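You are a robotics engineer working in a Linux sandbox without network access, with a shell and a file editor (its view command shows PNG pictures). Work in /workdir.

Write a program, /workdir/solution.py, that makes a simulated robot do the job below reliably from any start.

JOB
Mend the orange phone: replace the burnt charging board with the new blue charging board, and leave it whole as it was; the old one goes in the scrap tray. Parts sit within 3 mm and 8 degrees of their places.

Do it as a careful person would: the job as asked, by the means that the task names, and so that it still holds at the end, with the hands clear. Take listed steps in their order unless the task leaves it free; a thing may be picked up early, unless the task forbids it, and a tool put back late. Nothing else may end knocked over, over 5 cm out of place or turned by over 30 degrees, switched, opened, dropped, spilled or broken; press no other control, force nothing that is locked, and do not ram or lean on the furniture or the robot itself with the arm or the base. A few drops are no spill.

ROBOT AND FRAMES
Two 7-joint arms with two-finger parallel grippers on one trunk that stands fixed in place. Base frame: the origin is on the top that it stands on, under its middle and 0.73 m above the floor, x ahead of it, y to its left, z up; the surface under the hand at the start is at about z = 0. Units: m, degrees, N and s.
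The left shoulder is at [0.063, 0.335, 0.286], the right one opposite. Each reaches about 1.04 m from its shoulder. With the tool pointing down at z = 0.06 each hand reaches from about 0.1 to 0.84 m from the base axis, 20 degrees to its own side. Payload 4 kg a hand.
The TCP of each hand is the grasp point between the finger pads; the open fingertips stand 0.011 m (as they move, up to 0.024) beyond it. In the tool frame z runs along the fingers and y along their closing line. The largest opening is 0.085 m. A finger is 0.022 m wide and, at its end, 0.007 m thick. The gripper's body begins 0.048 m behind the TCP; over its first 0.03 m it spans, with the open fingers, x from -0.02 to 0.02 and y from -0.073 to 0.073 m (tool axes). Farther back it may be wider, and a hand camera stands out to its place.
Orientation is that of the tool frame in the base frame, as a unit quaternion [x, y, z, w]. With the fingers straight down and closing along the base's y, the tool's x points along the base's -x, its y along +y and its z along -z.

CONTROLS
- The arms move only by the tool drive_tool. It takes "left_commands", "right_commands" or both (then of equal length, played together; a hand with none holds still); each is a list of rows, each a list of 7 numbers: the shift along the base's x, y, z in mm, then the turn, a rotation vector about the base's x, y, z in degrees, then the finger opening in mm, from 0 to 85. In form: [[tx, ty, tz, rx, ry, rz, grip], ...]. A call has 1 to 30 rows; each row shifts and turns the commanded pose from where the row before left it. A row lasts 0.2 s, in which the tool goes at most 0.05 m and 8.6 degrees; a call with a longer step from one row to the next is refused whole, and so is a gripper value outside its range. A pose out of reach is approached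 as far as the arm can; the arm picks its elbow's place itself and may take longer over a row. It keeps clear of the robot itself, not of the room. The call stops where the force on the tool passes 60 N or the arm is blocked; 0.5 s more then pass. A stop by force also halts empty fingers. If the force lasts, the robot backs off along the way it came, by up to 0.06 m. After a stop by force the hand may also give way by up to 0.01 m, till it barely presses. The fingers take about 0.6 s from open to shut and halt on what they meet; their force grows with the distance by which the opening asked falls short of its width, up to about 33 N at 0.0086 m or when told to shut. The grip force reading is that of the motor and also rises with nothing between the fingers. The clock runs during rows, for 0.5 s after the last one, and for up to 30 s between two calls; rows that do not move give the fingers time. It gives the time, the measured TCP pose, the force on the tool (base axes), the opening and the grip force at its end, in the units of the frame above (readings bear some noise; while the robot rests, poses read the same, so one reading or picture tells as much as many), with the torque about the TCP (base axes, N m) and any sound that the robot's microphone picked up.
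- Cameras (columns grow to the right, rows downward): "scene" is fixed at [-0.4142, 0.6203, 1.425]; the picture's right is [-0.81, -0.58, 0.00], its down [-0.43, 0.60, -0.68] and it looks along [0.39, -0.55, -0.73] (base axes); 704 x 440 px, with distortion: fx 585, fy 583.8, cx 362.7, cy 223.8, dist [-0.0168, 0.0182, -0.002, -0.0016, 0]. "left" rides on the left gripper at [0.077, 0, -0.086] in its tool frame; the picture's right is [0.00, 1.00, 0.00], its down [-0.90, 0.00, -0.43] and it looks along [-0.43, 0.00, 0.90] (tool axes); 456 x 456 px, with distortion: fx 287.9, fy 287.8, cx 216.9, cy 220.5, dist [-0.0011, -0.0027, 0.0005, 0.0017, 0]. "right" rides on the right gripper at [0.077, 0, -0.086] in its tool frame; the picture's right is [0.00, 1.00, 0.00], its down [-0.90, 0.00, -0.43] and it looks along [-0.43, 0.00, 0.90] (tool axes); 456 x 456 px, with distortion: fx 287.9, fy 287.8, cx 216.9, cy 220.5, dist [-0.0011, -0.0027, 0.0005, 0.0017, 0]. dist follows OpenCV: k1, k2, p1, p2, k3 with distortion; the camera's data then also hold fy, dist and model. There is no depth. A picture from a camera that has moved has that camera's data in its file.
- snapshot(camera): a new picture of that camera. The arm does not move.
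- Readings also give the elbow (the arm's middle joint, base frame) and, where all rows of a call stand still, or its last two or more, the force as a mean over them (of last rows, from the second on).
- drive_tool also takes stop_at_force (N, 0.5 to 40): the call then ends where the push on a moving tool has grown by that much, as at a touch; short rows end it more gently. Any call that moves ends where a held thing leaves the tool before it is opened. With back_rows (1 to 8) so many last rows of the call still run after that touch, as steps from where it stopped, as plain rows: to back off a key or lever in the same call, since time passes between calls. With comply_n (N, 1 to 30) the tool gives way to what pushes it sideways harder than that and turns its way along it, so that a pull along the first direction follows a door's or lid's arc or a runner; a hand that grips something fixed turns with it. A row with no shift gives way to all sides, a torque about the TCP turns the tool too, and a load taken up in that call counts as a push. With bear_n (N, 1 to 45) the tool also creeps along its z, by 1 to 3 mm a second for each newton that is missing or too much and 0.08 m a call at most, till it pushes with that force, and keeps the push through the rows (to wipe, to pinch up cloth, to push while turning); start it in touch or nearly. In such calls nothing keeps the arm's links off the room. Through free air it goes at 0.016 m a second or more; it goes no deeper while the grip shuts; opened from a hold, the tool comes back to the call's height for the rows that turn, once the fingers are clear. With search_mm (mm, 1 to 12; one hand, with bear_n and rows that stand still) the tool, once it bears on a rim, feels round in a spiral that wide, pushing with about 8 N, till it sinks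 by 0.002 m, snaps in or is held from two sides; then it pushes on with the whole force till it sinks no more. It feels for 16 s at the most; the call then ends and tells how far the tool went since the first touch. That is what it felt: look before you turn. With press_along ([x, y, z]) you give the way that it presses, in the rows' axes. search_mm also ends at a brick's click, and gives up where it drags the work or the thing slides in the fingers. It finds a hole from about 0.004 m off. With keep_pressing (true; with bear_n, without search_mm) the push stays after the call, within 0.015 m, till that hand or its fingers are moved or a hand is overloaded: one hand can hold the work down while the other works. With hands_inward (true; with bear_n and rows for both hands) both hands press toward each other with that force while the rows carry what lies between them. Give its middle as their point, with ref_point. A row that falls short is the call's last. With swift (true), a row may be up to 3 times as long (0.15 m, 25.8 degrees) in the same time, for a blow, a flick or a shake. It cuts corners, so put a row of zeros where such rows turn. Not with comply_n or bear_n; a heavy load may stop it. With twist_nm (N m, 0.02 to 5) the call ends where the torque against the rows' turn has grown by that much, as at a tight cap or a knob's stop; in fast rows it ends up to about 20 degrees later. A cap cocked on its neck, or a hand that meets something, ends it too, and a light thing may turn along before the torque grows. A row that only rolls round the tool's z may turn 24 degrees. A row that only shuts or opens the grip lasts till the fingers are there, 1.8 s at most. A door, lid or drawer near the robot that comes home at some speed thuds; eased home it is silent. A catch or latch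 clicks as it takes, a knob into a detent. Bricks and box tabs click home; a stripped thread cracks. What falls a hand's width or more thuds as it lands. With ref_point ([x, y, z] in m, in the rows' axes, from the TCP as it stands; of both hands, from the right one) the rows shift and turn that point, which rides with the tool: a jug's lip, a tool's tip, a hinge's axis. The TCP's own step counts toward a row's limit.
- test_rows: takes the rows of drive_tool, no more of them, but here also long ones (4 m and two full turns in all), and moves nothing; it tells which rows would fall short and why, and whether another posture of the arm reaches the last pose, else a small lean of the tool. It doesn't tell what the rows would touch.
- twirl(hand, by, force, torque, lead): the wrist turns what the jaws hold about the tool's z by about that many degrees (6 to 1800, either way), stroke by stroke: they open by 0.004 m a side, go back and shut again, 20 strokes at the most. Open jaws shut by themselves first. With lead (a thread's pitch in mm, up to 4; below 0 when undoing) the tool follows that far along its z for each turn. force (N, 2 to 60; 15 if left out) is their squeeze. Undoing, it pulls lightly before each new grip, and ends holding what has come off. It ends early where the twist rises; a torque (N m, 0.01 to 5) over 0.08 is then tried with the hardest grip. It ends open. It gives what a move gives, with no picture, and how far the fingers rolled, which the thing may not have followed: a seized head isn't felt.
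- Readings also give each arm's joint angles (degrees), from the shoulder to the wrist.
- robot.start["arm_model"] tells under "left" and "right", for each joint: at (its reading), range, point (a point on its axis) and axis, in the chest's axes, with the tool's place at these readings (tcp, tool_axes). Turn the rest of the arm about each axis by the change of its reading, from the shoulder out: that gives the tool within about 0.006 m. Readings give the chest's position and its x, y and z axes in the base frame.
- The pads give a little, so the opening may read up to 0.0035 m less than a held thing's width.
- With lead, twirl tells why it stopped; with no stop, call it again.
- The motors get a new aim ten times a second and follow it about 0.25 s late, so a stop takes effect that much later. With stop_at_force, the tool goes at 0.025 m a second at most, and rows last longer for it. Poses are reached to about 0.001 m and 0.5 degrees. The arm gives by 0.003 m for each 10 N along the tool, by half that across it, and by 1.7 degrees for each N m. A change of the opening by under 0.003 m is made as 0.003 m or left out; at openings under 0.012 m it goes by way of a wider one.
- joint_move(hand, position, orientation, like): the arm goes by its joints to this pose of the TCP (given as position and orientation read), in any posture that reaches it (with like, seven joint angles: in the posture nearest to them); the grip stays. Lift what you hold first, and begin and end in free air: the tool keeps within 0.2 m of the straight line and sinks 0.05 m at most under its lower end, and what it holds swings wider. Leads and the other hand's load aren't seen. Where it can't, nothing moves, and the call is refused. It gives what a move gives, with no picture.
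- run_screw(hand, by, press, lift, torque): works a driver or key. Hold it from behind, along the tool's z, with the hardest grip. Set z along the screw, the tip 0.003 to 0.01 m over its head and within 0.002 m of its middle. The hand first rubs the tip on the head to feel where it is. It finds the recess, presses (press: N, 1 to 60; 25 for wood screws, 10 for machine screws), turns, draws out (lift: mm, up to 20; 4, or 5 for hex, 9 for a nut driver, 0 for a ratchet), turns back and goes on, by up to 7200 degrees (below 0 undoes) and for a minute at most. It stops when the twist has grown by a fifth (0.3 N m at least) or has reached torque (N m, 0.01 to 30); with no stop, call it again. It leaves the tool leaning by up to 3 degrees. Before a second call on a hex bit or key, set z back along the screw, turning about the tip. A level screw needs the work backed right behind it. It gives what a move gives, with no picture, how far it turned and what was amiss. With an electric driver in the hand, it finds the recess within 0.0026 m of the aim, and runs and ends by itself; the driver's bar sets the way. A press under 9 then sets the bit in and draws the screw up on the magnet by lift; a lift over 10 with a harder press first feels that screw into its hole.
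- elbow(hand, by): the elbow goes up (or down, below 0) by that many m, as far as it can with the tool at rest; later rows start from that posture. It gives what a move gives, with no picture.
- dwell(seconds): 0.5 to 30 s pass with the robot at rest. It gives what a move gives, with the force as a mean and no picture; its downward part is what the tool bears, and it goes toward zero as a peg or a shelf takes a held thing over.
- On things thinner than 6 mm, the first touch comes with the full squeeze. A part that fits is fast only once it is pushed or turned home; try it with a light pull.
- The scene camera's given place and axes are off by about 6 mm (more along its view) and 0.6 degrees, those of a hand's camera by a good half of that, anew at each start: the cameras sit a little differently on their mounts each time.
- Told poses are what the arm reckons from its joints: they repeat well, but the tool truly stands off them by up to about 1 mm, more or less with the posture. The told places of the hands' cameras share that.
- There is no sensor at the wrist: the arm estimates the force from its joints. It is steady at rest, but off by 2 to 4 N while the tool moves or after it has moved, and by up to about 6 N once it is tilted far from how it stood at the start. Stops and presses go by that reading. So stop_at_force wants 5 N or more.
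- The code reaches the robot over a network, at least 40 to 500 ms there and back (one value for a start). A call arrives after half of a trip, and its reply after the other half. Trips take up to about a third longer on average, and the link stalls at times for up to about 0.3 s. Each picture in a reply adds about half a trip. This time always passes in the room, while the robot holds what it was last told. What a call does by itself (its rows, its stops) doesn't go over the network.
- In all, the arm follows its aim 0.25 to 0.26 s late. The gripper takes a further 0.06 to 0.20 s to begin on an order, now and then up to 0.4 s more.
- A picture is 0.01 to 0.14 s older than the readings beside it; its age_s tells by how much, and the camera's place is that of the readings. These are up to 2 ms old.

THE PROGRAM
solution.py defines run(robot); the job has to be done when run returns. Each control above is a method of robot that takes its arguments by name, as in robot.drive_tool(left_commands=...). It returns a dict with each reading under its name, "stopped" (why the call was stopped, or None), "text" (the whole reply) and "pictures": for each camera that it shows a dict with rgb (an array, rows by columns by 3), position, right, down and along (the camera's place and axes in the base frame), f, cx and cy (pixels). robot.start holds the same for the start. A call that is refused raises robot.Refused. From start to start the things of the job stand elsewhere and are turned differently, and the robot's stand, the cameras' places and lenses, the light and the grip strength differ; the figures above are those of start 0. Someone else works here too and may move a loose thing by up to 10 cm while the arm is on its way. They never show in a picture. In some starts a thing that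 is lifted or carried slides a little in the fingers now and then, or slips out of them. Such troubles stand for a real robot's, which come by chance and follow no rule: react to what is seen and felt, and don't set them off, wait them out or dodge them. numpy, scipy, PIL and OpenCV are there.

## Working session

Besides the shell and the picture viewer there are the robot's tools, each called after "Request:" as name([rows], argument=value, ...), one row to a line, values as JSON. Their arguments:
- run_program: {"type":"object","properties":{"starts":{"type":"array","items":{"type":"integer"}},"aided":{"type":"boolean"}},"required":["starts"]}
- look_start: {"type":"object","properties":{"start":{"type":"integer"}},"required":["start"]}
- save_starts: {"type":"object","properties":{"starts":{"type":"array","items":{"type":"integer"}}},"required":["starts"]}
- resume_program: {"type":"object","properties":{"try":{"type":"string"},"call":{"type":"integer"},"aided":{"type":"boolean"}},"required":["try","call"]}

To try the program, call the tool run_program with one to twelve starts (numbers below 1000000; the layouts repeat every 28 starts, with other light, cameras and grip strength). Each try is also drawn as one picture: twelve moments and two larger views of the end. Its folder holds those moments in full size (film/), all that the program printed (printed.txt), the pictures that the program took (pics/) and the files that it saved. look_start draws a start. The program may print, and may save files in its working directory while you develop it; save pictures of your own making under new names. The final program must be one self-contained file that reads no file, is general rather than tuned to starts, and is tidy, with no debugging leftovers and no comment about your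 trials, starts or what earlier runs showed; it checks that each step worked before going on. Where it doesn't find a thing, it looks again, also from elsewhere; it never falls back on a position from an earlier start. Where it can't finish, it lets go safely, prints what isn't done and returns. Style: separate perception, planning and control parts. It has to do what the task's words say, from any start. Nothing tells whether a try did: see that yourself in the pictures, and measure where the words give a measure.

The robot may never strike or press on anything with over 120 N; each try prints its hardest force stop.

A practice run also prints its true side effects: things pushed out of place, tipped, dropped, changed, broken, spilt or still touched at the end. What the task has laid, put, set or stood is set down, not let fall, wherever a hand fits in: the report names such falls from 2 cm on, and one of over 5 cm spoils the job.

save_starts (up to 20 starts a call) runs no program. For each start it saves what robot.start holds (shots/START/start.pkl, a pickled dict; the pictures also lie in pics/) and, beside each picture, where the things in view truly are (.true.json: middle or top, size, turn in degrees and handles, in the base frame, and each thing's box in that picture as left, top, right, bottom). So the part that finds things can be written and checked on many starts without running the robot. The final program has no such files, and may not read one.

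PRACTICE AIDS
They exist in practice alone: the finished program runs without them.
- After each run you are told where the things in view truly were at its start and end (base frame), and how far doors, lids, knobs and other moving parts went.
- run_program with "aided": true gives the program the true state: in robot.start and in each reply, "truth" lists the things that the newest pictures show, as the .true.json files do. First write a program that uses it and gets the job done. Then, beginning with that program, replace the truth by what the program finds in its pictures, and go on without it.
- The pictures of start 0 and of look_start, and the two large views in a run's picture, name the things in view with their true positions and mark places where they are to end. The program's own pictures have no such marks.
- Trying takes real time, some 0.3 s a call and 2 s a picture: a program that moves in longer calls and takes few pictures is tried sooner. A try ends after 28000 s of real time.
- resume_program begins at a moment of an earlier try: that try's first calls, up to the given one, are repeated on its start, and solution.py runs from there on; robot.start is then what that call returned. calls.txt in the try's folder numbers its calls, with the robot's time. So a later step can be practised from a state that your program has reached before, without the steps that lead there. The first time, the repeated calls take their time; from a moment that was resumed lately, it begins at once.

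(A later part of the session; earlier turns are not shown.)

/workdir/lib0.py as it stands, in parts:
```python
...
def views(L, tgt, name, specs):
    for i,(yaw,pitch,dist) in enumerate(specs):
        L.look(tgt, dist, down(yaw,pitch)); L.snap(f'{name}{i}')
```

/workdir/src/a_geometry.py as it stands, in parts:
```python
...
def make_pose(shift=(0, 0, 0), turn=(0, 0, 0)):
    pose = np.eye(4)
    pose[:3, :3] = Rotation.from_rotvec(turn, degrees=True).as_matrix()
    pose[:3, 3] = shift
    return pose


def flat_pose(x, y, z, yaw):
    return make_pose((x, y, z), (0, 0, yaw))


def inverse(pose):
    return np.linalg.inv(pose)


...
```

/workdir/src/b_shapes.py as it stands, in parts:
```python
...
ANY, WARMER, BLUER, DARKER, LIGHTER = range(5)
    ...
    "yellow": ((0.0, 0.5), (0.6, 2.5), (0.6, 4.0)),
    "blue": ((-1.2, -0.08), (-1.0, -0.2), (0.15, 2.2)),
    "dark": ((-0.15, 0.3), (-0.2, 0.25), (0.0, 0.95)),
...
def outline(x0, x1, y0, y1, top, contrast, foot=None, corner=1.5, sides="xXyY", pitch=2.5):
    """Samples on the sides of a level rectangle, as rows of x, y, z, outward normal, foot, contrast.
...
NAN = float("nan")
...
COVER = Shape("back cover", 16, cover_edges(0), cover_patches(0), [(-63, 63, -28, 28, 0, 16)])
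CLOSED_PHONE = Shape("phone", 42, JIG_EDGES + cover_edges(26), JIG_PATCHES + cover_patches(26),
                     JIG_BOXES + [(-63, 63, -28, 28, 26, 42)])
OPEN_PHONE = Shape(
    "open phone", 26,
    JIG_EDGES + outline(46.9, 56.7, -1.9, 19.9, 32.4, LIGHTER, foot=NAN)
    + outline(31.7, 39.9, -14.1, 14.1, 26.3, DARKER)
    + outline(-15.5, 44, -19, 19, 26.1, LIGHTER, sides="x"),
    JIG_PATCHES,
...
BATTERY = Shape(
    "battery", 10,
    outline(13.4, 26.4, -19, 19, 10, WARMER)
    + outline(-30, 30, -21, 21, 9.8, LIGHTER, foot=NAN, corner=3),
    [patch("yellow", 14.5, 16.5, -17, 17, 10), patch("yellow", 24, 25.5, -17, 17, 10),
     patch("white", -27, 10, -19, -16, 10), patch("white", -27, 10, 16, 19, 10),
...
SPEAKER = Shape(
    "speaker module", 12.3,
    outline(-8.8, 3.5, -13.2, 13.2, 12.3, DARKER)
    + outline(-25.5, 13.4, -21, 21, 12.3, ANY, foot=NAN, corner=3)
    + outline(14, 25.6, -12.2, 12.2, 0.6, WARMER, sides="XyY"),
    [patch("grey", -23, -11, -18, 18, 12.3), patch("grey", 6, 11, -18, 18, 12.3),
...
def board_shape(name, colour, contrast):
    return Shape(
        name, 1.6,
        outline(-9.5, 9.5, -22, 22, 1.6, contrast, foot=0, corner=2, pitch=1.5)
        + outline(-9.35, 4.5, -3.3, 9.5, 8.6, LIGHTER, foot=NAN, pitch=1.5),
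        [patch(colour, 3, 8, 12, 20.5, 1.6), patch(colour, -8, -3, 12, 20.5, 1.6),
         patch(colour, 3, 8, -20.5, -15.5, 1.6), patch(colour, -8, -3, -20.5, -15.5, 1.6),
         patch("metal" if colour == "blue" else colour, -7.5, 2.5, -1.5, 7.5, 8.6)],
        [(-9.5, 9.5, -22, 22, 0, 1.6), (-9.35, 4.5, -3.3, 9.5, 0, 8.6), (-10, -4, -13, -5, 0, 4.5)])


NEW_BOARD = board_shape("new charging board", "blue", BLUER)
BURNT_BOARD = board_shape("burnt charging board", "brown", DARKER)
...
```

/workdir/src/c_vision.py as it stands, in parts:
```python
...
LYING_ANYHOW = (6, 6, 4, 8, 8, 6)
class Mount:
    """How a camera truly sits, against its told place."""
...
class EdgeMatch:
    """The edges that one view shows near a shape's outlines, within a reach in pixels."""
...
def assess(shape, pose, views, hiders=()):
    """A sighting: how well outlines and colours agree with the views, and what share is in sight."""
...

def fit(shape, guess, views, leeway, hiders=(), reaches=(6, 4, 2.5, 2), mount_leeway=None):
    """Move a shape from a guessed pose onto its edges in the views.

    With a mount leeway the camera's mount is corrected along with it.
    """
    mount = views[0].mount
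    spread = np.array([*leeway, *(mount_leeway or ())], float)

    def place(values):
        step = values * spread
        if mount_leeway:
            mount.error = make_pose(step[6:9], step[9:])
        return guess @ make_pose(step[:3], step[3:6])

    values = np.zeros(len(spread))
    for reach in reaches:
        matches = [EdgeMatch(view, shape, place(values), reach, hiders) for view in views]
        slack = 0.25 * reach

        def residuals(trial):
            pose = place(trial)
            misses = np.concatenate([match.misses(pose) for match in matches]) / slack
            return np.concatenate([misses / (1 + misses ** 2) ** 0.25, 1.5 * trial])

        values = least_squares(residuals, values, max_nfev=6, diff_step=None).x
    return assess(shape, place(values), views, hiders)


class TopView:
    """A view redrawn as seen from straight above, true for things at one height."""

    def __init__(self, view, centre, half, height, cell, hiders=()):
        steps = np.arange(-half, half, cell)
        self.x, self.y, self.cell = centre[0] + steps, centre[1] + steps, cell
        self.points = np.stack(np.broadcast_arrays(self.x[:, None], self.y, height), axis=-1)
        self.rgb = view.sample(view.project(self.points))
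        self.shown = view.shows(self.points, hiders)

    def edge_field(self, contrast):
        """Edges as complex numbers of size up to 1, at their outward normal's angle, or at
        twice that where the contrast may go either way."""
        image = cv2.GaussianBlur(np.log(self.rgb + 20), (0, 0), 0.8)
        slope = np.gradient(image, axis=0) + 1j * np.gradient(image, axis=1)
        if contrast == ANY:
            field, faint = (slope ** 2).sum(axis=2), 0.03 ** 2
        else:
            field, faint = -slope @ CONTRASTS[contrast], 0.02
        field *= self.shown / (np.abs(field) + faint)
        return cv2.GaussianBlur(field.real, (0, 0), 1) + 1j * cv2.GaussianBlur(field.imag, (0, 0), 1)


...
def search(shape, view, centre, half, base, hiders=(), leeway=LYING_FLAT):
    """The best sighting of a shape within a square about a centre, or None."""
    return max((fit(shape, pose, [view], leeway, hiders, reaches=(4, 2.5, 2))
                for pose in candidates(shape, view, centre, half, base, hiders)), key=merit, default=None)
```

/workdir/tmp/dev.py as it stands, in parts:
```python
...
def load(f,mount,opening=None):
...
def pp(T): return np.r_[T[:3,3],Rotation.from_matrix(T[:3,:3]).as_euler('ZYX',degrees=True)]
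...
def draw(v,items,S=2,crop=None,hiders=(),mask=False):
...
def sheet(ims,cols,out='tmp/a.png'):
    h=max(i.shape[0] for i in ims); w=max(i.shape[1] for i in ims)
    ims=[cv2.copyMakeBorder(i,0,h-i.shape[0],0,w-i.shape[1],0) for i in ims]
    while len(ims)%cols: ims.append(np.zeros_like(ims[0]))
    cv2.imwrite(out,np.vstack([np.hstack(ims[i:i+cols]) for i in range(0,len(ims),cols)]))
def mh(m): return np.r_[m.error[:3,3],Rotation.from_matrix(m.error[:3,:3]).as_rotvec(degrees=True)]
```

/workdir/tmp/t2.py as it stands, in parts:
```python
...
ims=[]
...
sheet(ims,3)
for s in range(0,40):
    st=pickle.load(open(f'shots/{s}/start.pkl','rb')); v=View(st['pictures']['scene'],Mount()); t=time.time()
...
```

View /workdir/tmp/a.png

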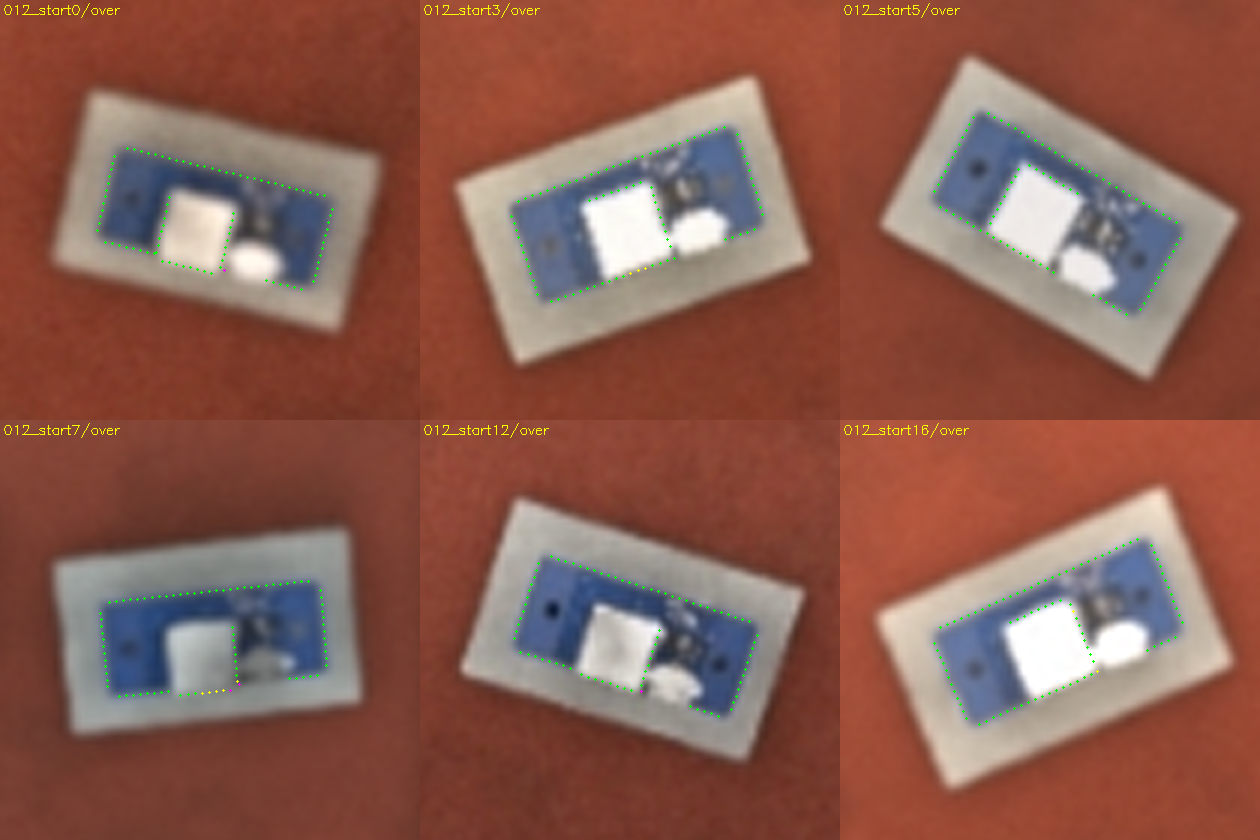

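```bash
cd /workdir; python - <<'EOF'
s=open('src/b_shapes.py').read()
s=s.replace('"blue": ((-1.2, -0.08), (-1.0, -0.2), (0.15, 2.2))','"blue": ((-1.4, 0.0), (-1.2, -0.13), (0.15, 2.2))')
s=s.replace('outline(-9.35, 4.5, -3.3, 9.5, 8.6, LIGHTER, foot=NAN, pitch=1.5)','outline(-9.35, 4.5, -3.3, 9.5, 8.6, LIGHTER, sides="XyY", pitch=1.5)')
open('src/b_shapes.py','w').write(s)
EOF
sed -i 's/^for s in range(0,40):/for s in []:/' tmp/t2.py; python tmp/t2.py | grep -v tray
cat > tmp/t4.py <<'EOF'
exec(open('/workdir/tmp/dev.py').read())
m=Mount(); D='runs/006_start1/'; ims=[]
vs=[load(D+n+'.pkl',m) for n in ('top0','top1','cover_pre')]
g=fit(CLOSED_PHONE,flat_pose(195,-275,0,0),vs,(1,1,.2,.1,.1,3),reaches=(20,14,8,5,3,2,2),mount_leeway=(5,5,5,.6,.6,.6)); print(pp(g.pose),g.score,mh(m))
vs=[load(D+n+'.pkl',m) for n in ('old0','old1','old2','old3')]+[load('runs/011_start1/pre.pkl',m,17)]
g=fit(OPEN_PHONE,flat_pose(195,-275,0,0),vs,(10,10,.2,.1,.1,3),reaches=(10,8,5,3,2,2),mount_leeway=(5,5,5,.6,.6,.6)); print(pp(g.pose),g.score,mh(m))
P=g.pose
for v in vs:
    k=fit(OPEN_PHONE,P,[v],(2,2,2,.1,.1,1)); b=fit(BURNT_BOARD,P@flat_pose(-48.2,0,26,0),[v],(2,2,.5,.1,.1,2),reaches=(3,2)); print(v.name[-8:],pp(inverse(P)@k.pose),round(k.score,2),'burnt',pp(inverse(k.pose)@b.pose),round(b.score,2))
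ims.append(draw(vs[0],[(OPEN_PHONE,P),(BURNT_BOARD,P@flat_pose(-48.2,0,26,0))],1.4))
for sh,n,seat,w in ((COVER,'cover',(0,0,26),56),(BATTERY,'bat',(15,0,27.4),42),(SPEAKER,'spk',(-31,0,26),42)):
    S=P@flat_pose(*seat,0)
    for st in ('pre','grip','up','put','left'):
        v=load(D+f'{n}_{st}.pkl',m,w if st in ('grip','up') else w+12)
        if st in('pre','grip'): guess=S
        elif st=='left':
            k=search(sh,v,v.tool[:2,3],150,0); print('    left',pp(k.pose),round(k.score,2)); ims.append(draw(v,[(sh,k.pose)],1.4)); continue
        else: guess=v.tool@H
        k=fit(sh,guess,[v],(4,4,4,3,6,3)); 
        if st=='grip': H=inverse(v.tool)@k.pose
        ph=fit(CLOSED_PHONE if n=='cover' and st!='up' else OPEN_PHONE,P,[v],(1,1,1,.1,.1,.5),[Solid(k.pose,sh.boxes)] if not(n=='cover' and st!='up') else [])
        print(n,st,'in phone',pp(inverse(P)@k.pose),'hand',pp(inverse(v.tool@make_pose(turn=(180,0,0)))@k.pose),round(k.score,2),round(k.seen,2),'phone',pp(inverse(P)@ph.pose)[:4],round(ph.score,2))
        if st=='up': ims.append(draw(v,[(sh,k.pose),(OPEN_PHONE,ph.pose)],1.4))
D='runs/011_start1/'
for n,w in (('n0',22),('n1',22),('n2',14),('n3',14),('n4',14),('n5',14)):
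    v=load(D+n+'.pkl',m,w); guess=flat_pose(186,-177,14,9) if n<'n3' else v.tool@H
    k=fit(NEW_BOARD,guess,[v],(4,4,4,6,3,3)); H=inverse(v.tool)@k.pose
    print(n,pp(k.pose),'hand',pp(inverse(v.tool@make_pose(turn=(180,0,0)))@k.pose),round(k.score,2),round(k.seen,2))
    if n in('n2','n4'): ims.append(draw(v,[(NEW_BOARD,k.pose)],4.55,(200,270,70)))
sheet(ims,3)
EOF
python tmp/t4.py
```

```text
0 over [ 195.87 -275.93   -1.3     0.41   -0.1    -1.7 ] 0.87 0.94 0.6
   new charging board [ 196.46 -140.45   13.86  -14.63    0.03   -0.01] 0.84 0.87 [ 195. -141.   18. -105.] 1.0
      n0 [ 196.29 -140.81   13.47  -14.82    0.01   -0.06] 0.81 0.94 [ 196.04 -142.17   10.91  -14.74   -0.06   -1.76] 0.84
      n1 [ 196.39 -140.61   13.4   -14.43   -0.04   -0.17] 0.86 0.87 [ 196.15 -141.83   11.53  -14.31   -0.7    -1.68] 0.91
3 over [ 196.33 -277.31    5.27   -0.08   -0.14   -1.66] 0.91 0.93 0.8
   new charging board [ 281.65 -171.07   13.91   18.04   -0.01   -0.02] 0.93 0.94 [ 280. -169.   18.  -72.] 1.1
      n0 [ 281.86 -170.59   13.73   18.02   -0.07   -0.22] 0.87 0.94 [ 282.18 -171.37   12.36   18.17   -0.84   -1.53] 0.96
      n1 [ 282.11 -170.57   13.37   18.02   -0.07   -0.18] 0.88 0.74 [ 282.48 -171.58   11.84   18.05   -0.5    -1.41] 0.92
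5 over [ 200.   -282.45    4.3    -0.04   -0.24   -1.6 ] 0.81 0.96 0.5
   new charging board [ 269.27 -134.69   13.96  -30.17    0.01   -0.01] 0.97 0.95 [ 268. -135.   18. -120.] 1.0
      n0 [ 269.13 -135.16   13.63  -30.02   -0.02   -0.13] 0.88 0.94 [ 268.78 -135.97   11.97  -30.03   -0.45   -1.33] 0.9
      n1 [ 269.01 -135.33   13.29  -30.05   -0.08   -0.09] 0.87 0.94 [ 268.68 -136.11   12.03  -29.98   -0.83   -0.82] 0.89
7 over [ 195.52 -275.93   -4.67   -0.1     0.03   -1.48] 0.87 0.94 0.9
   new charging board [ 198.92 -181.64   13.89    5.07    0.     -0.01] 0.96 0.86 [ 197. -181.   18.  -84.] 1.5
      n0 [ 198.34 -181.65   13.69    5.51   -0.03   -0.1 ] 0.93 0.94 [ 198.46 -182.42   12.27    5.48   -0.34   -1.29] 0.94
      n1 [ 198.61 -181.94   13.3     5.31   -0.08   -0.16] 0.84 0.81 [ 198.88 -183.31   11.3     5.48   -0.93   -1.56] 0.95
12 over [ 196.12 -278.68    7.07   -0.11    0.12   -1.66] 0.86 0.92 0.6
   new charging board [ 207.4  -167.27   13.94  -19.     -0.01   -0.02] 0.97 0.86 [ 207. -168.   18. -109.] 1.0
      n0 [ 206.17 -167.5    13.74  -18.81   -0.11   -0.21] 0.87 0.94 [ 206.04 -168.31   12.22  -18.67   -1.74   -1.61] 0.97
      n1 [ 206.23 -167.44   13.45  -18.69   -0.13   -0.08] 0.91 0.92 [ 206.13 -168.03   12.62  -18.62   -1.59   -0.5 ] 0.98
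16 over [ 196.38 -276.99    0.67   -0.4    -0.02   -1.34] 0.89 0.93 0.9
   new charging board [ 277.24 -170.67   13.9    22.27    0.01   -0.02] 0.94 0.94 [ 276. -170.   18.  -67.] 1.3
      n0 [ 276.43 -170.86   13.54   22.16   -0.05   -0.15] 0.87 0.94 [ 276.91 -171.79   11.56   22.23   -0.82   -1.85] 0.91
      n1 [ 276.51 -171.3    13.4    22.32    0.03   -0.1 ] 0.84 0.94 [ 276.88 -172.04   12.11   22.32    0.26   -0.97] 0.86
[ 196.33 -274.62    0.01   -0.07    0.05   -0.04] 0.94172456122753 [ 9.2  -0.81  2.92  0.12  0.32  0.58]
[ 196.72 -271.44    0.42    0.33    0.08    0.05] 0.18171025436897362 [-0.29 -1.32  1.84 -0.08 -0.04  0.04]
old0.pkl [ 0.15 -0.57  0.41  0.12  0.05  0.01] 0.21 burnt [-48.02   0.36  25.75   0.01  -0.05  -0.02] 0.13
old1.pkl [-0.26 -1.01 -0.44 -0.1   0.08  0.01] 0.12 burnt [-47.67   0.47  26.45   0.05  -0.07  -0.02] 0.13
old2.pkl [ 0.51  1.76 -3.35 -0.03  0.06 -0.  ] 0.27 burnt [-49.26  -0.89  29.27  -0.02  -0.05   0.01] 0.11
old3.pkl [ 0.82 -0.25 -0.48 -0.03  0.02 -0.01] 0.34 burnt [-49.1   -1.34  26.32   1.86  -0.02   0.02] 0.04
/pre.pkl [ 1.35  0.07  0.11  0.04  0.03 -0.01] 0.16 burnt [-50.09  -0.03  25.82   0.12  -0.03   0.01] 0.04
cover pre in phone [-0.48 -0.14 25.91  0.51  0.68  0.02] hand [  1.79   3.22 -62.29   0.72   0.76  -0.28] 0.19 1.0 phone [-0.1  -0.13  0.68  0.11] 0.15
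cover grip in phone [ 0.33  0.64 27.31 -0.47  0.11  1.15] hand [  1.58   3.99 -21.19  -0.14   0.19   0.96] 0.15 0.86 phone [-0.21  0.3   0.78 -0.14] 0.14
cover up in phone [-3.12 -0.54 84.95 -0.44  2.2   1.01] hand [ -1.23   2.83 -24.83  -0.1    2.4    1.05] 0.16 0.87 phone [-0.37 -0.83 -0.11 -0.12] 0.28
cover put in phone [-44.02 265.66   0.31   0.91   0.42  -0.21] hand [  1.46   3.91 -21.91   1.24   0.5   -0.28] 0.16 0.92 phone [-0.  0.  0. -0.] 0.0
    left [151.35   0.99   1.05   0.26   0.33   0.09] 0.99
bat pre in phone [10.99 -1.03 22.18  0.1   5.61  0.43] hand [ -4.05   2.63 -71.53   0.43   5.69   0.36] 0.37 1.0 phone [-0.33  0.08  0.99 -0.01] 0.24
bat grip in phone [15.45  1.35 28.45 -2.41  0.5   3.53] hand [ -0.44   4.73 -25.24  -2.19   0.93   3.68] 0.42 0.83 phone [-0.2  -0.03  0.64  0.02] 0.2
bat up in phone [14.09  1.17 88.77 -2.3   1.49  4.84] hand [ -1.16   5.   -25.34  -2.08   1.56   4.77] 0.43 0.84 phone [-0.39 -0.68  0.29 -0.12] 0.27
bat put in phone [101.86 115.89  -1.66  -1.11   2.08   2.14] hand [ -2.32   4.74 -27.78  -0.66   2.38   2.19] 0.39 1.0 phone [ 0.3  -0.   -0.24 -0.01] 0.0
    left [ 299.3  -148.67    0.51    0.28    0.36    0.01] 0.98
spk pre in phone [-31.42   2.25  25.45  -0.57   0.87   1.83] hand [  0.26   5.4  -69.09  -0.12   0.84   1.88] 0.45 1.0 phone [ 0.   -0.5   0.71  0.12] 0.16
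spk grip in phone [-31.43  -0.62  25.55  -1.26   0.35   1.57] hand [ -0.29   2.56 -30.    -0.81   0.65   1.26] 0.47 0.84 phone [ 0.16 -0.81  0.72  0.05] 0.16
spk up in phone [-31.42  -1.22  85.53  -2.47  -0.46   2.71] hand [  1.17   2.43 -29.01  -2.02  -0.27   2.64] 0.5 0.84 phone [-0.14 -0.55 -0.51 -0.05] 0.2
spk put in phone [-64.53 173.43   0.45   0.01  -0.57   0.62] hand [  0.84   2.36 -29.21   0.45  -0.61   0.56] 0.32 1.0 phone [-0.  0.  0. -0.] 0.0
    left [130.39 -89.39  -0.03   0.55   0.05   0.04] 0.8
n0 [ 183.36 -175.37   12.65    9.35    0.25   -1.04] hand [  1.04  -0.93 -67.51 -89.63   0.48   3.85] 0.29 0.94
n1 [ 183.6  -175.5    12.49    9.82   -0.05   -0.73] hand [ -0.59  -0.57 -41.92 -89.18   0.14   4.17] 0.25 0.87
n2 [ 185.81 -174.28   14.17    8.96    0.18   -0.22] hand [ -1.07  -3.72 -28.24 -90.02   0.36   4.75] 0.2 0.46
n3 [ 186.48 -173.57   46.14    8.86    0.26    0.23] hand [ -0.67  -3.75 -28.24 -90.12   0.45   5.21] 0.16 0.46
n4 [ 147.52 -271.76   40.92    0.12   -0.18   -0.49] hand [ -0.42  -3.6  -27.44 -89.8    0.05   4.62] 0.21 0.46
n5 [ 148.49 -274.41   35.41   -0.79   -1.24    0.14] hand [  0.01  -3.38 -26.84 -90.82  -0.91   5.73] 0.18 0.44
```

View /workdir/tmp/a.png

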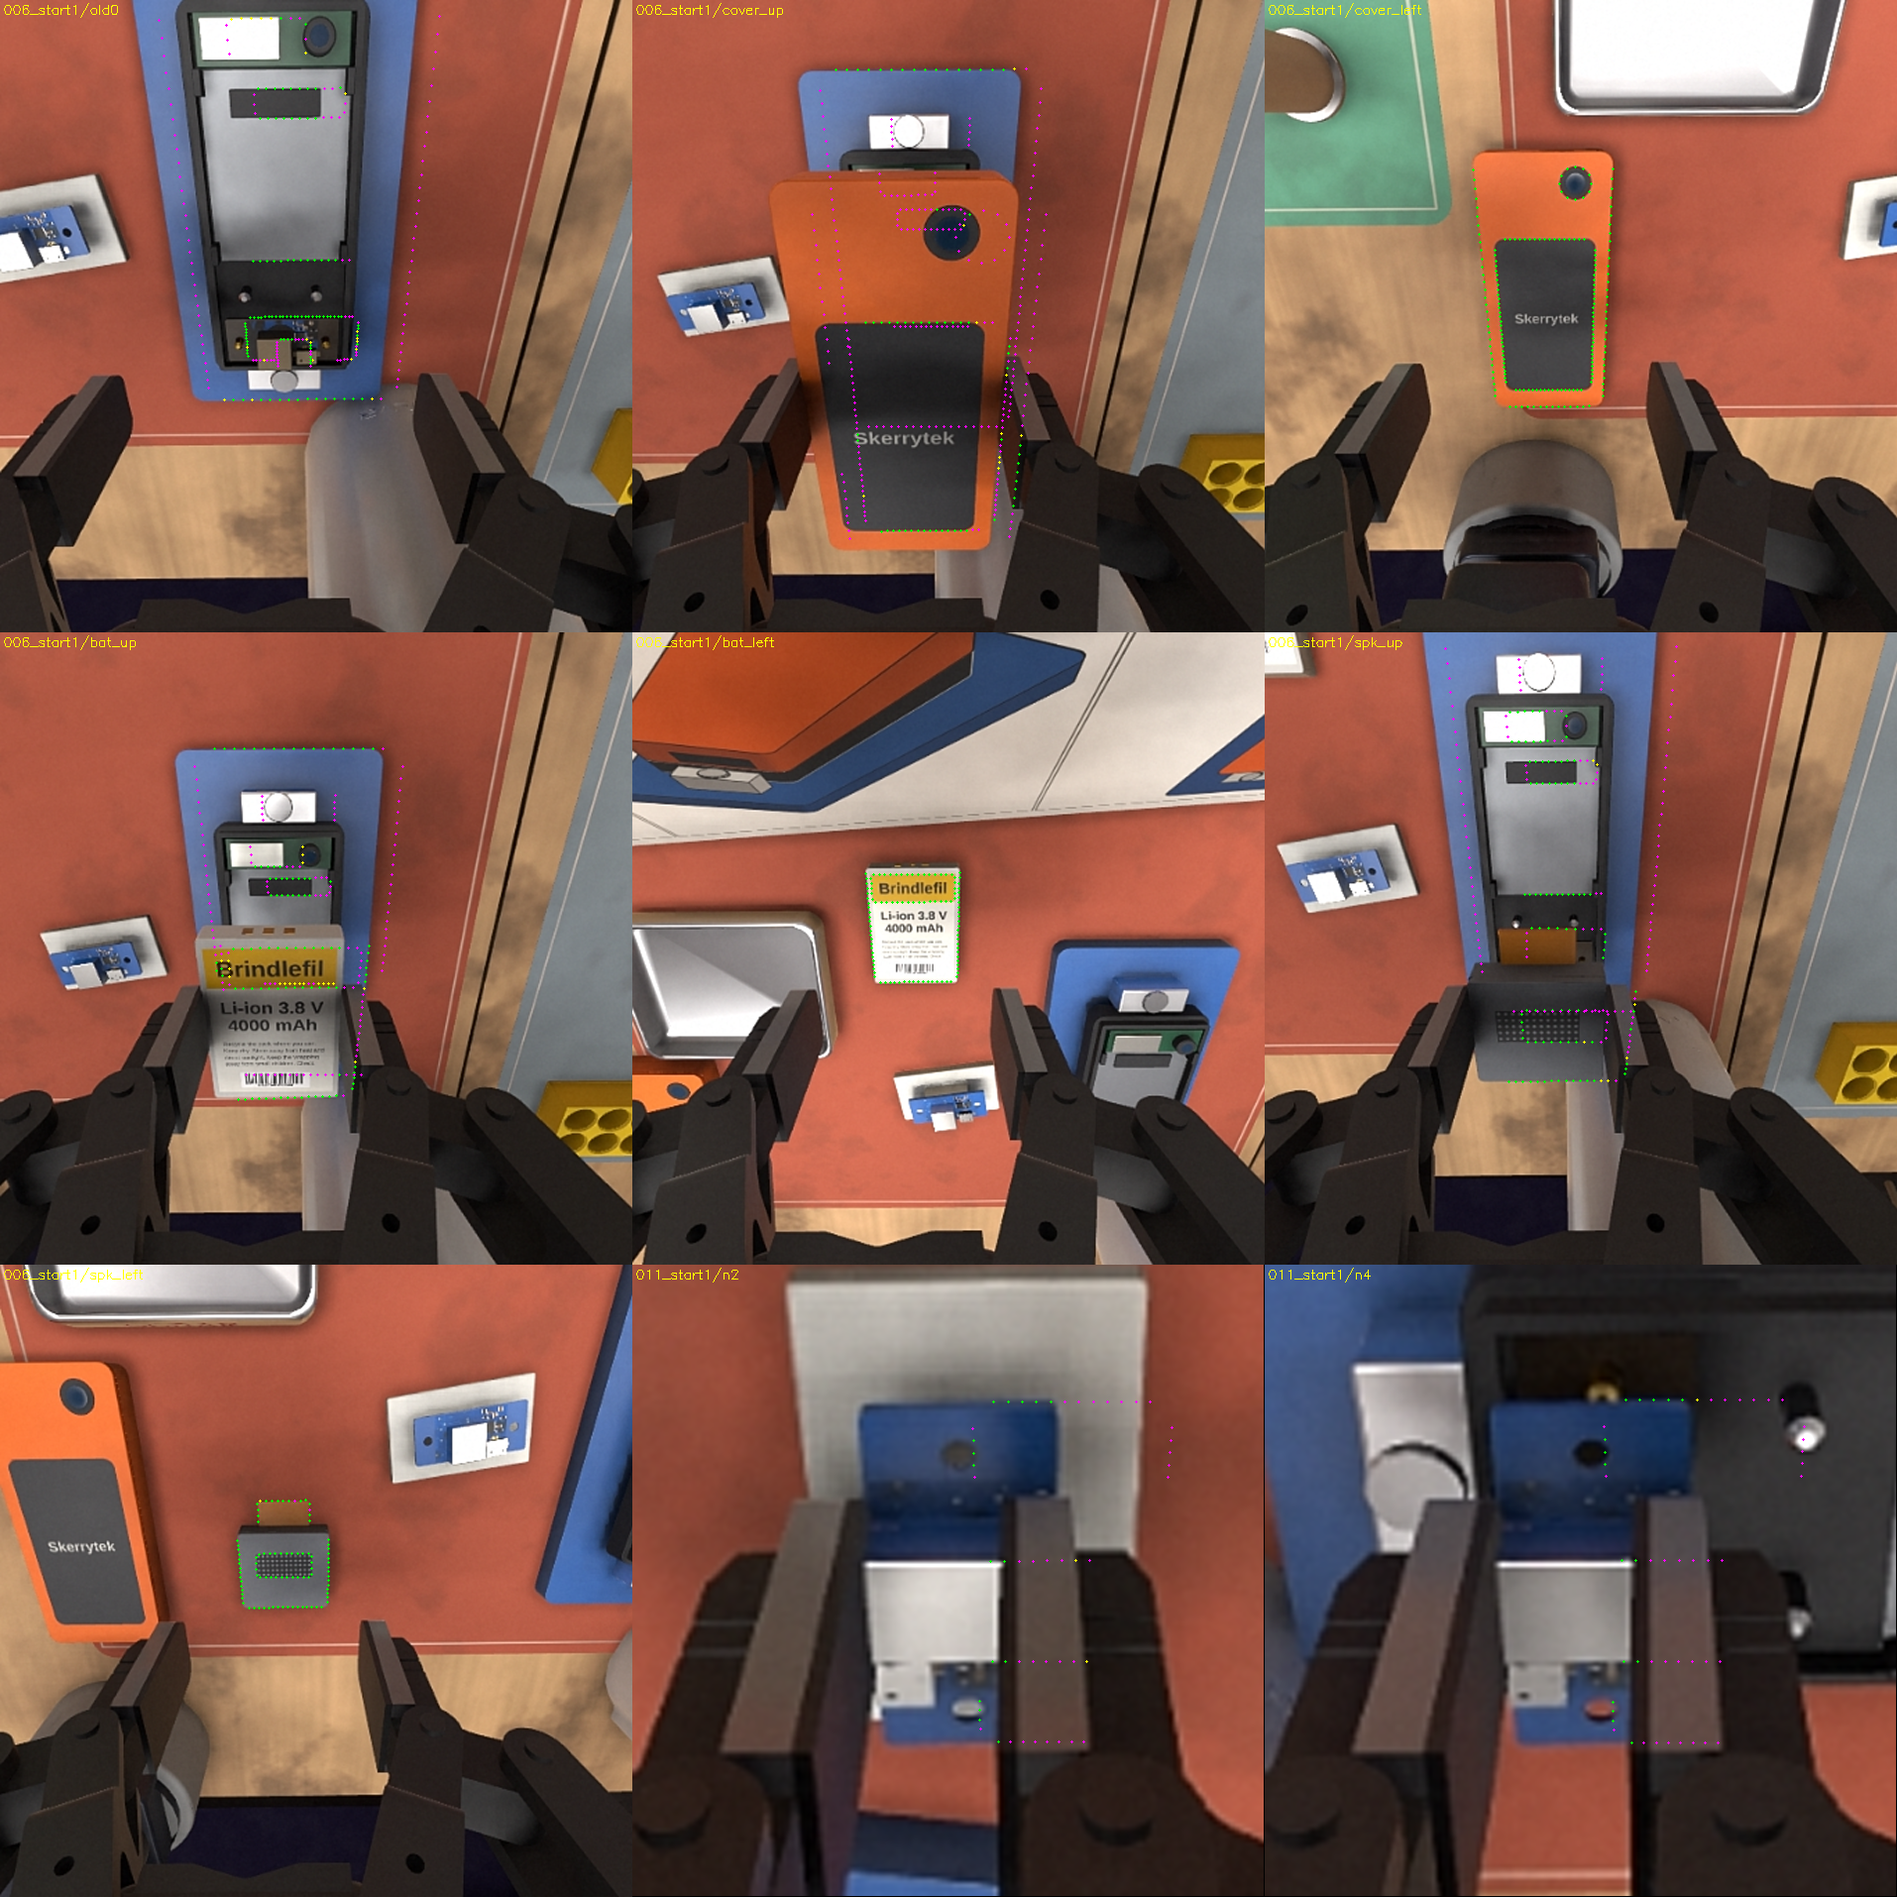

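```bash
cd /workdir; python - <<'EOF'
s=open('src/c_vision.py').read()
i=s.index('def fit('); j=s.index('class TopView:')
s=s[:i]+'''def adjust(place, values, matches, slack):
    """The values, kept near zero, at which place(values) lies best on the matched edges."""
    def residuals(trial):
        pose = place(trial)
        misses = np.concatenate([match.misses(pose) for match in matches]) / slack
        return np.concatenate([misses / (1 + misses ** 2) ** 0.25, 1.5 * trial])

    return least_squares(residuals, values, max_nfev=8).x


def fit(shape, guess, views, leeway, hiders=(), reaches=(6, 4, 2.5, 2)):
    """Move a shape from a guessed pose onto its edges in the views."""
    def place(values):
        return guess @ make_pose(*np.split(values * leeway, 2))

    values = np.zeros(6)
    for reach in reaches:
        matches = [EdgeMatch(view, shape, place(values), reach, hiders) for view in views]
        values = adjust(place, values, matches, reach / 4)
    return assess(shape, place(values), views, hiders)


def calibrate(shape, guess, views, poses):
    """Correct the camera's mount from views of a level thing at a known height.

    The poses are where each view alone shows the thing.
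    """
    def place(values):
        shift, turn, mount_shift, mount_turn = np.split(values, 4)
        views[0].mount.error = make_pose(5 * mount_shift, 0.5 * mount_turn)
        return guess @ make_pose(shift * (20, 20, 0.1), turn * (0.05, 0.05, 5))

    values = np.zeros(12)
    for slack in (4, 0.5, 0.5):
        matches = [EdgeMatch(view, shape, pose, 2, ()) for view, pose in zip(views, poses)]
        values = adjust(place, values, matches, slack)
        poses = [place(values)] * len(views)
    return assess(shape, poses[0], views)


'''+s[j:]
open('src/c_vision.py','w').write(s)
s=open('tmp/dev.py').read()
s+='''
def cal(vs,shape=None,z=0):
    shape=shape or CLOSED_PHONE
    ps=[search(shape,v,(195,-275),30,0,leeway=LYING_ANYHOW).pose for v in vs]
    return calibrate(shape,flat_pose(195,-275,z,0),vs,ps)
'''
open('tmp/dev.py','w').write(s)
s=open('tmp/t4.py').read()
i=s.index("g=fit(CLOSED_PHONE"); j=s.index("P=g.pose")
s=s[:i]+'''g=cal(vs); print(pp(g.pose),g.score,mh(m))
vs=[load(D+n+'.pkl',m) for n in ('old0','old1','old2','old3')]+[load('runs/011_start1/pre.pkl',m,17)]
g=calibrate(OPEN_PHONE,g.pose,vs,[fit(OPEN_PHONE,g.pose,[v],LYING_ANYHOW).pose for v in vs]); print(pp(g.pose),g.score,mh(m))
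'''+s[j:]
open('tmp/t4.py','w').write(s)
EOF
python tmp/t4.py
```

```text
[ 196.89 -267.57   -0.01   -0.07    0.03   -0.02] 0.938901472047687 [ 2.19 -1.35  2.73  0.12  0.31  0.58]
[ 198.06 -267.75    0.14    0.11    0.05   -0.01] 0.39271573436116364 [ 2.46 -2.72  1.21 -0.15  0.32  0.39]
old0.pkl [ 0.13  0.05  0.76 -0.05  0.09  0.01] 0.98 burnt [-48.23  -0.1   25.25   0.05  -0.1   -0.01] 0.27
old1.pkl [-0.22 -0.02 -0.39 -0.03  0.09 -0.01] 0.92 burnt [-47.72  -0.21  26.23   0.18  -0.09   0.01] 0.22
old2.pkl [-0.01 -0.07 -0.09 -0.02 -0.01  0.02] 0.57 burnt [-47.95   0.03  25.8   -0.53  -0.    -0.02] 0.18
old3.pkl [ 3.15 -2.49 -0.12 -0.    0.    0.  ] 0.35 burnt [-52.02   1.18  26.22  -0.55  -0.     0.01] 0.07
/pre.pkl [ 1.09 -2.31  1.09 -0.    0.01 -0.02] 0.16 burnt [-48.54   3.46  24.87  -0.53  -0.     0.02] 0.08
cover pre in phone [ 0.15 -0.14 27.18  0.    0.31 -0.01] hand [  3.75   6.94 -61.32  -0.01   0.36  -0.37] 0.99 1.0 phone [-0.08 -0.11  1.02 -0.01] 0.98
cover grip in phone [ 0.14  0.08 27.28 -0.03  0.43  0.26] hand [  2.72   7.15 -21.51   0.07   0.48   0.02] 0.96 0.77 phone [-0.13  0.06  1.16 -0.  ] 0.81
cover up in phone [-0.24 -0.39 88.54 -0.01  0.38  0.12] hand [  2.95   6.77 -21.52   0.1    0.54   0.11] 0.96 0.77 phone [-0.45 -0.16  0.9   0.01] 0.99
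cover put in phone [-44.81 264.67   1.15  -0.02   0.38   0.16] hand [  3.07   6.79 -21.64   0.09   0.43   0.03] 0.96 0.88 phone [0. 0. 0. 0.] 0.0
    left [152.7   -2.99   1.01   0.09   0.39   0.02] 0.99
bat pre in phone [14.83  0.23 28.62 -0.01  0.96 -0.08] hand [  1.12   7.58 -65.37   0.09   1.01  -0.2 ] 0.99 1.0 phone [-0.31  0.28  1.32 -0.04] 0.86
bat grip in phone [15.14  0.09 28.27 -0.05  0.91  0.16] hand [  0.58   7.12 -25.69  -0.06   1.3    0.26] 0.87 0.83 phone [-0.16 -0.19  0.86  0.03] 0.82
bat up in phone [14.17 -0.12 89.11 -0.19  1.59  1.32] hand [  0.22   7.42 -25.27  -0.21   1.64   1.2 ] 0.82 0.83 phone [-0.35 -0.03  0.94 -0.03] 0.89
bat put in phone [102.92 114.88   0.55  -0.06   0.9    0.14] hand [  0.55   7.02 -25.92   0.16   1.18   0.13] 0.98 0.87 phone [-0.4   0.    0.32 -0.01] 0.0
    left [ 300.66 -152.69    0.46    0.09    0.37   -0.01] 0.97
spk pre in phone [-30.91  -0.    26.59   0.02   0.35   0.2 ] hand [  2.1    6.99 -68.24   0.24   0.29   0.19] 0.88 1.0 phone [-0.03 -0.02  1.03 -0.03] 0.91
spk grip in phone [-31.35   0.1   25.86  -0.03   0.53  -0.1 ] hand [  1.1    7.11 -30.02   0.18   0.81  -0.46] 0.92 0.77 phone [ 0.18 -0.04  0.81 -0.04] 0.94
spk up in phone [-31.7   -0.61  85.36   0.27   0.23  -1.01] hand [  2.15   6.94 -29.49   0.49   0.39  -1.14] 0.88 0.77 phone [-0.1  -0.26  0.47 -0.04] 0.94
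spk put in phone [-66.25 174.15  -0.25   0.27   0.35  -0.01] hand [  1.14   7.02 -30.4    0.49   0.28  -0.13] 0.95 0.85 phone [0. 0. 0. 0.] 0.0
    left [131.73 -93.41  -0.04   0.26   0.06   0.02] 0.8
n0 [ 187.22 -175.4    12.6     9.6    -0.8     5.55] hand [  0.42  -4.73 -67.64 -89.47  -0.58  10.45] 0.24 0.82
n1 [ 183.49 -176.88   14.6     6.53    1.49   11.49] hand [ -2.11  -0.24 -39.93 -92.33   1.96  16.38] 0.18 0.93
n2 [ 186.91 -177.95   13.1     9.1     0.1     9.12] hand [ -4.77  -4.23 -29.64 -89.89   0.27  14.1 ] 0.07 0.47
n3 [ 187.54 -177.09   47.78    9.25    0.42    4.01] hand [ -4.43  -4.25 -26.92 -89.72   0.57   8.98] 0.04 0.47
n4 [ 148.16 -276.75   41.44    0.35    0.43   -1.21] hand [ -5.44  -4.26 -27.37 -89.52   0.63   3.9 ] 0.04 0.53
n5 [ 149.36 -280.97   34.81   -0.83   -0.76   -5.51] hand [ -6.46  -4.25 -28.07 -90.81  -0.43   0.07] 0.03 0.53
```

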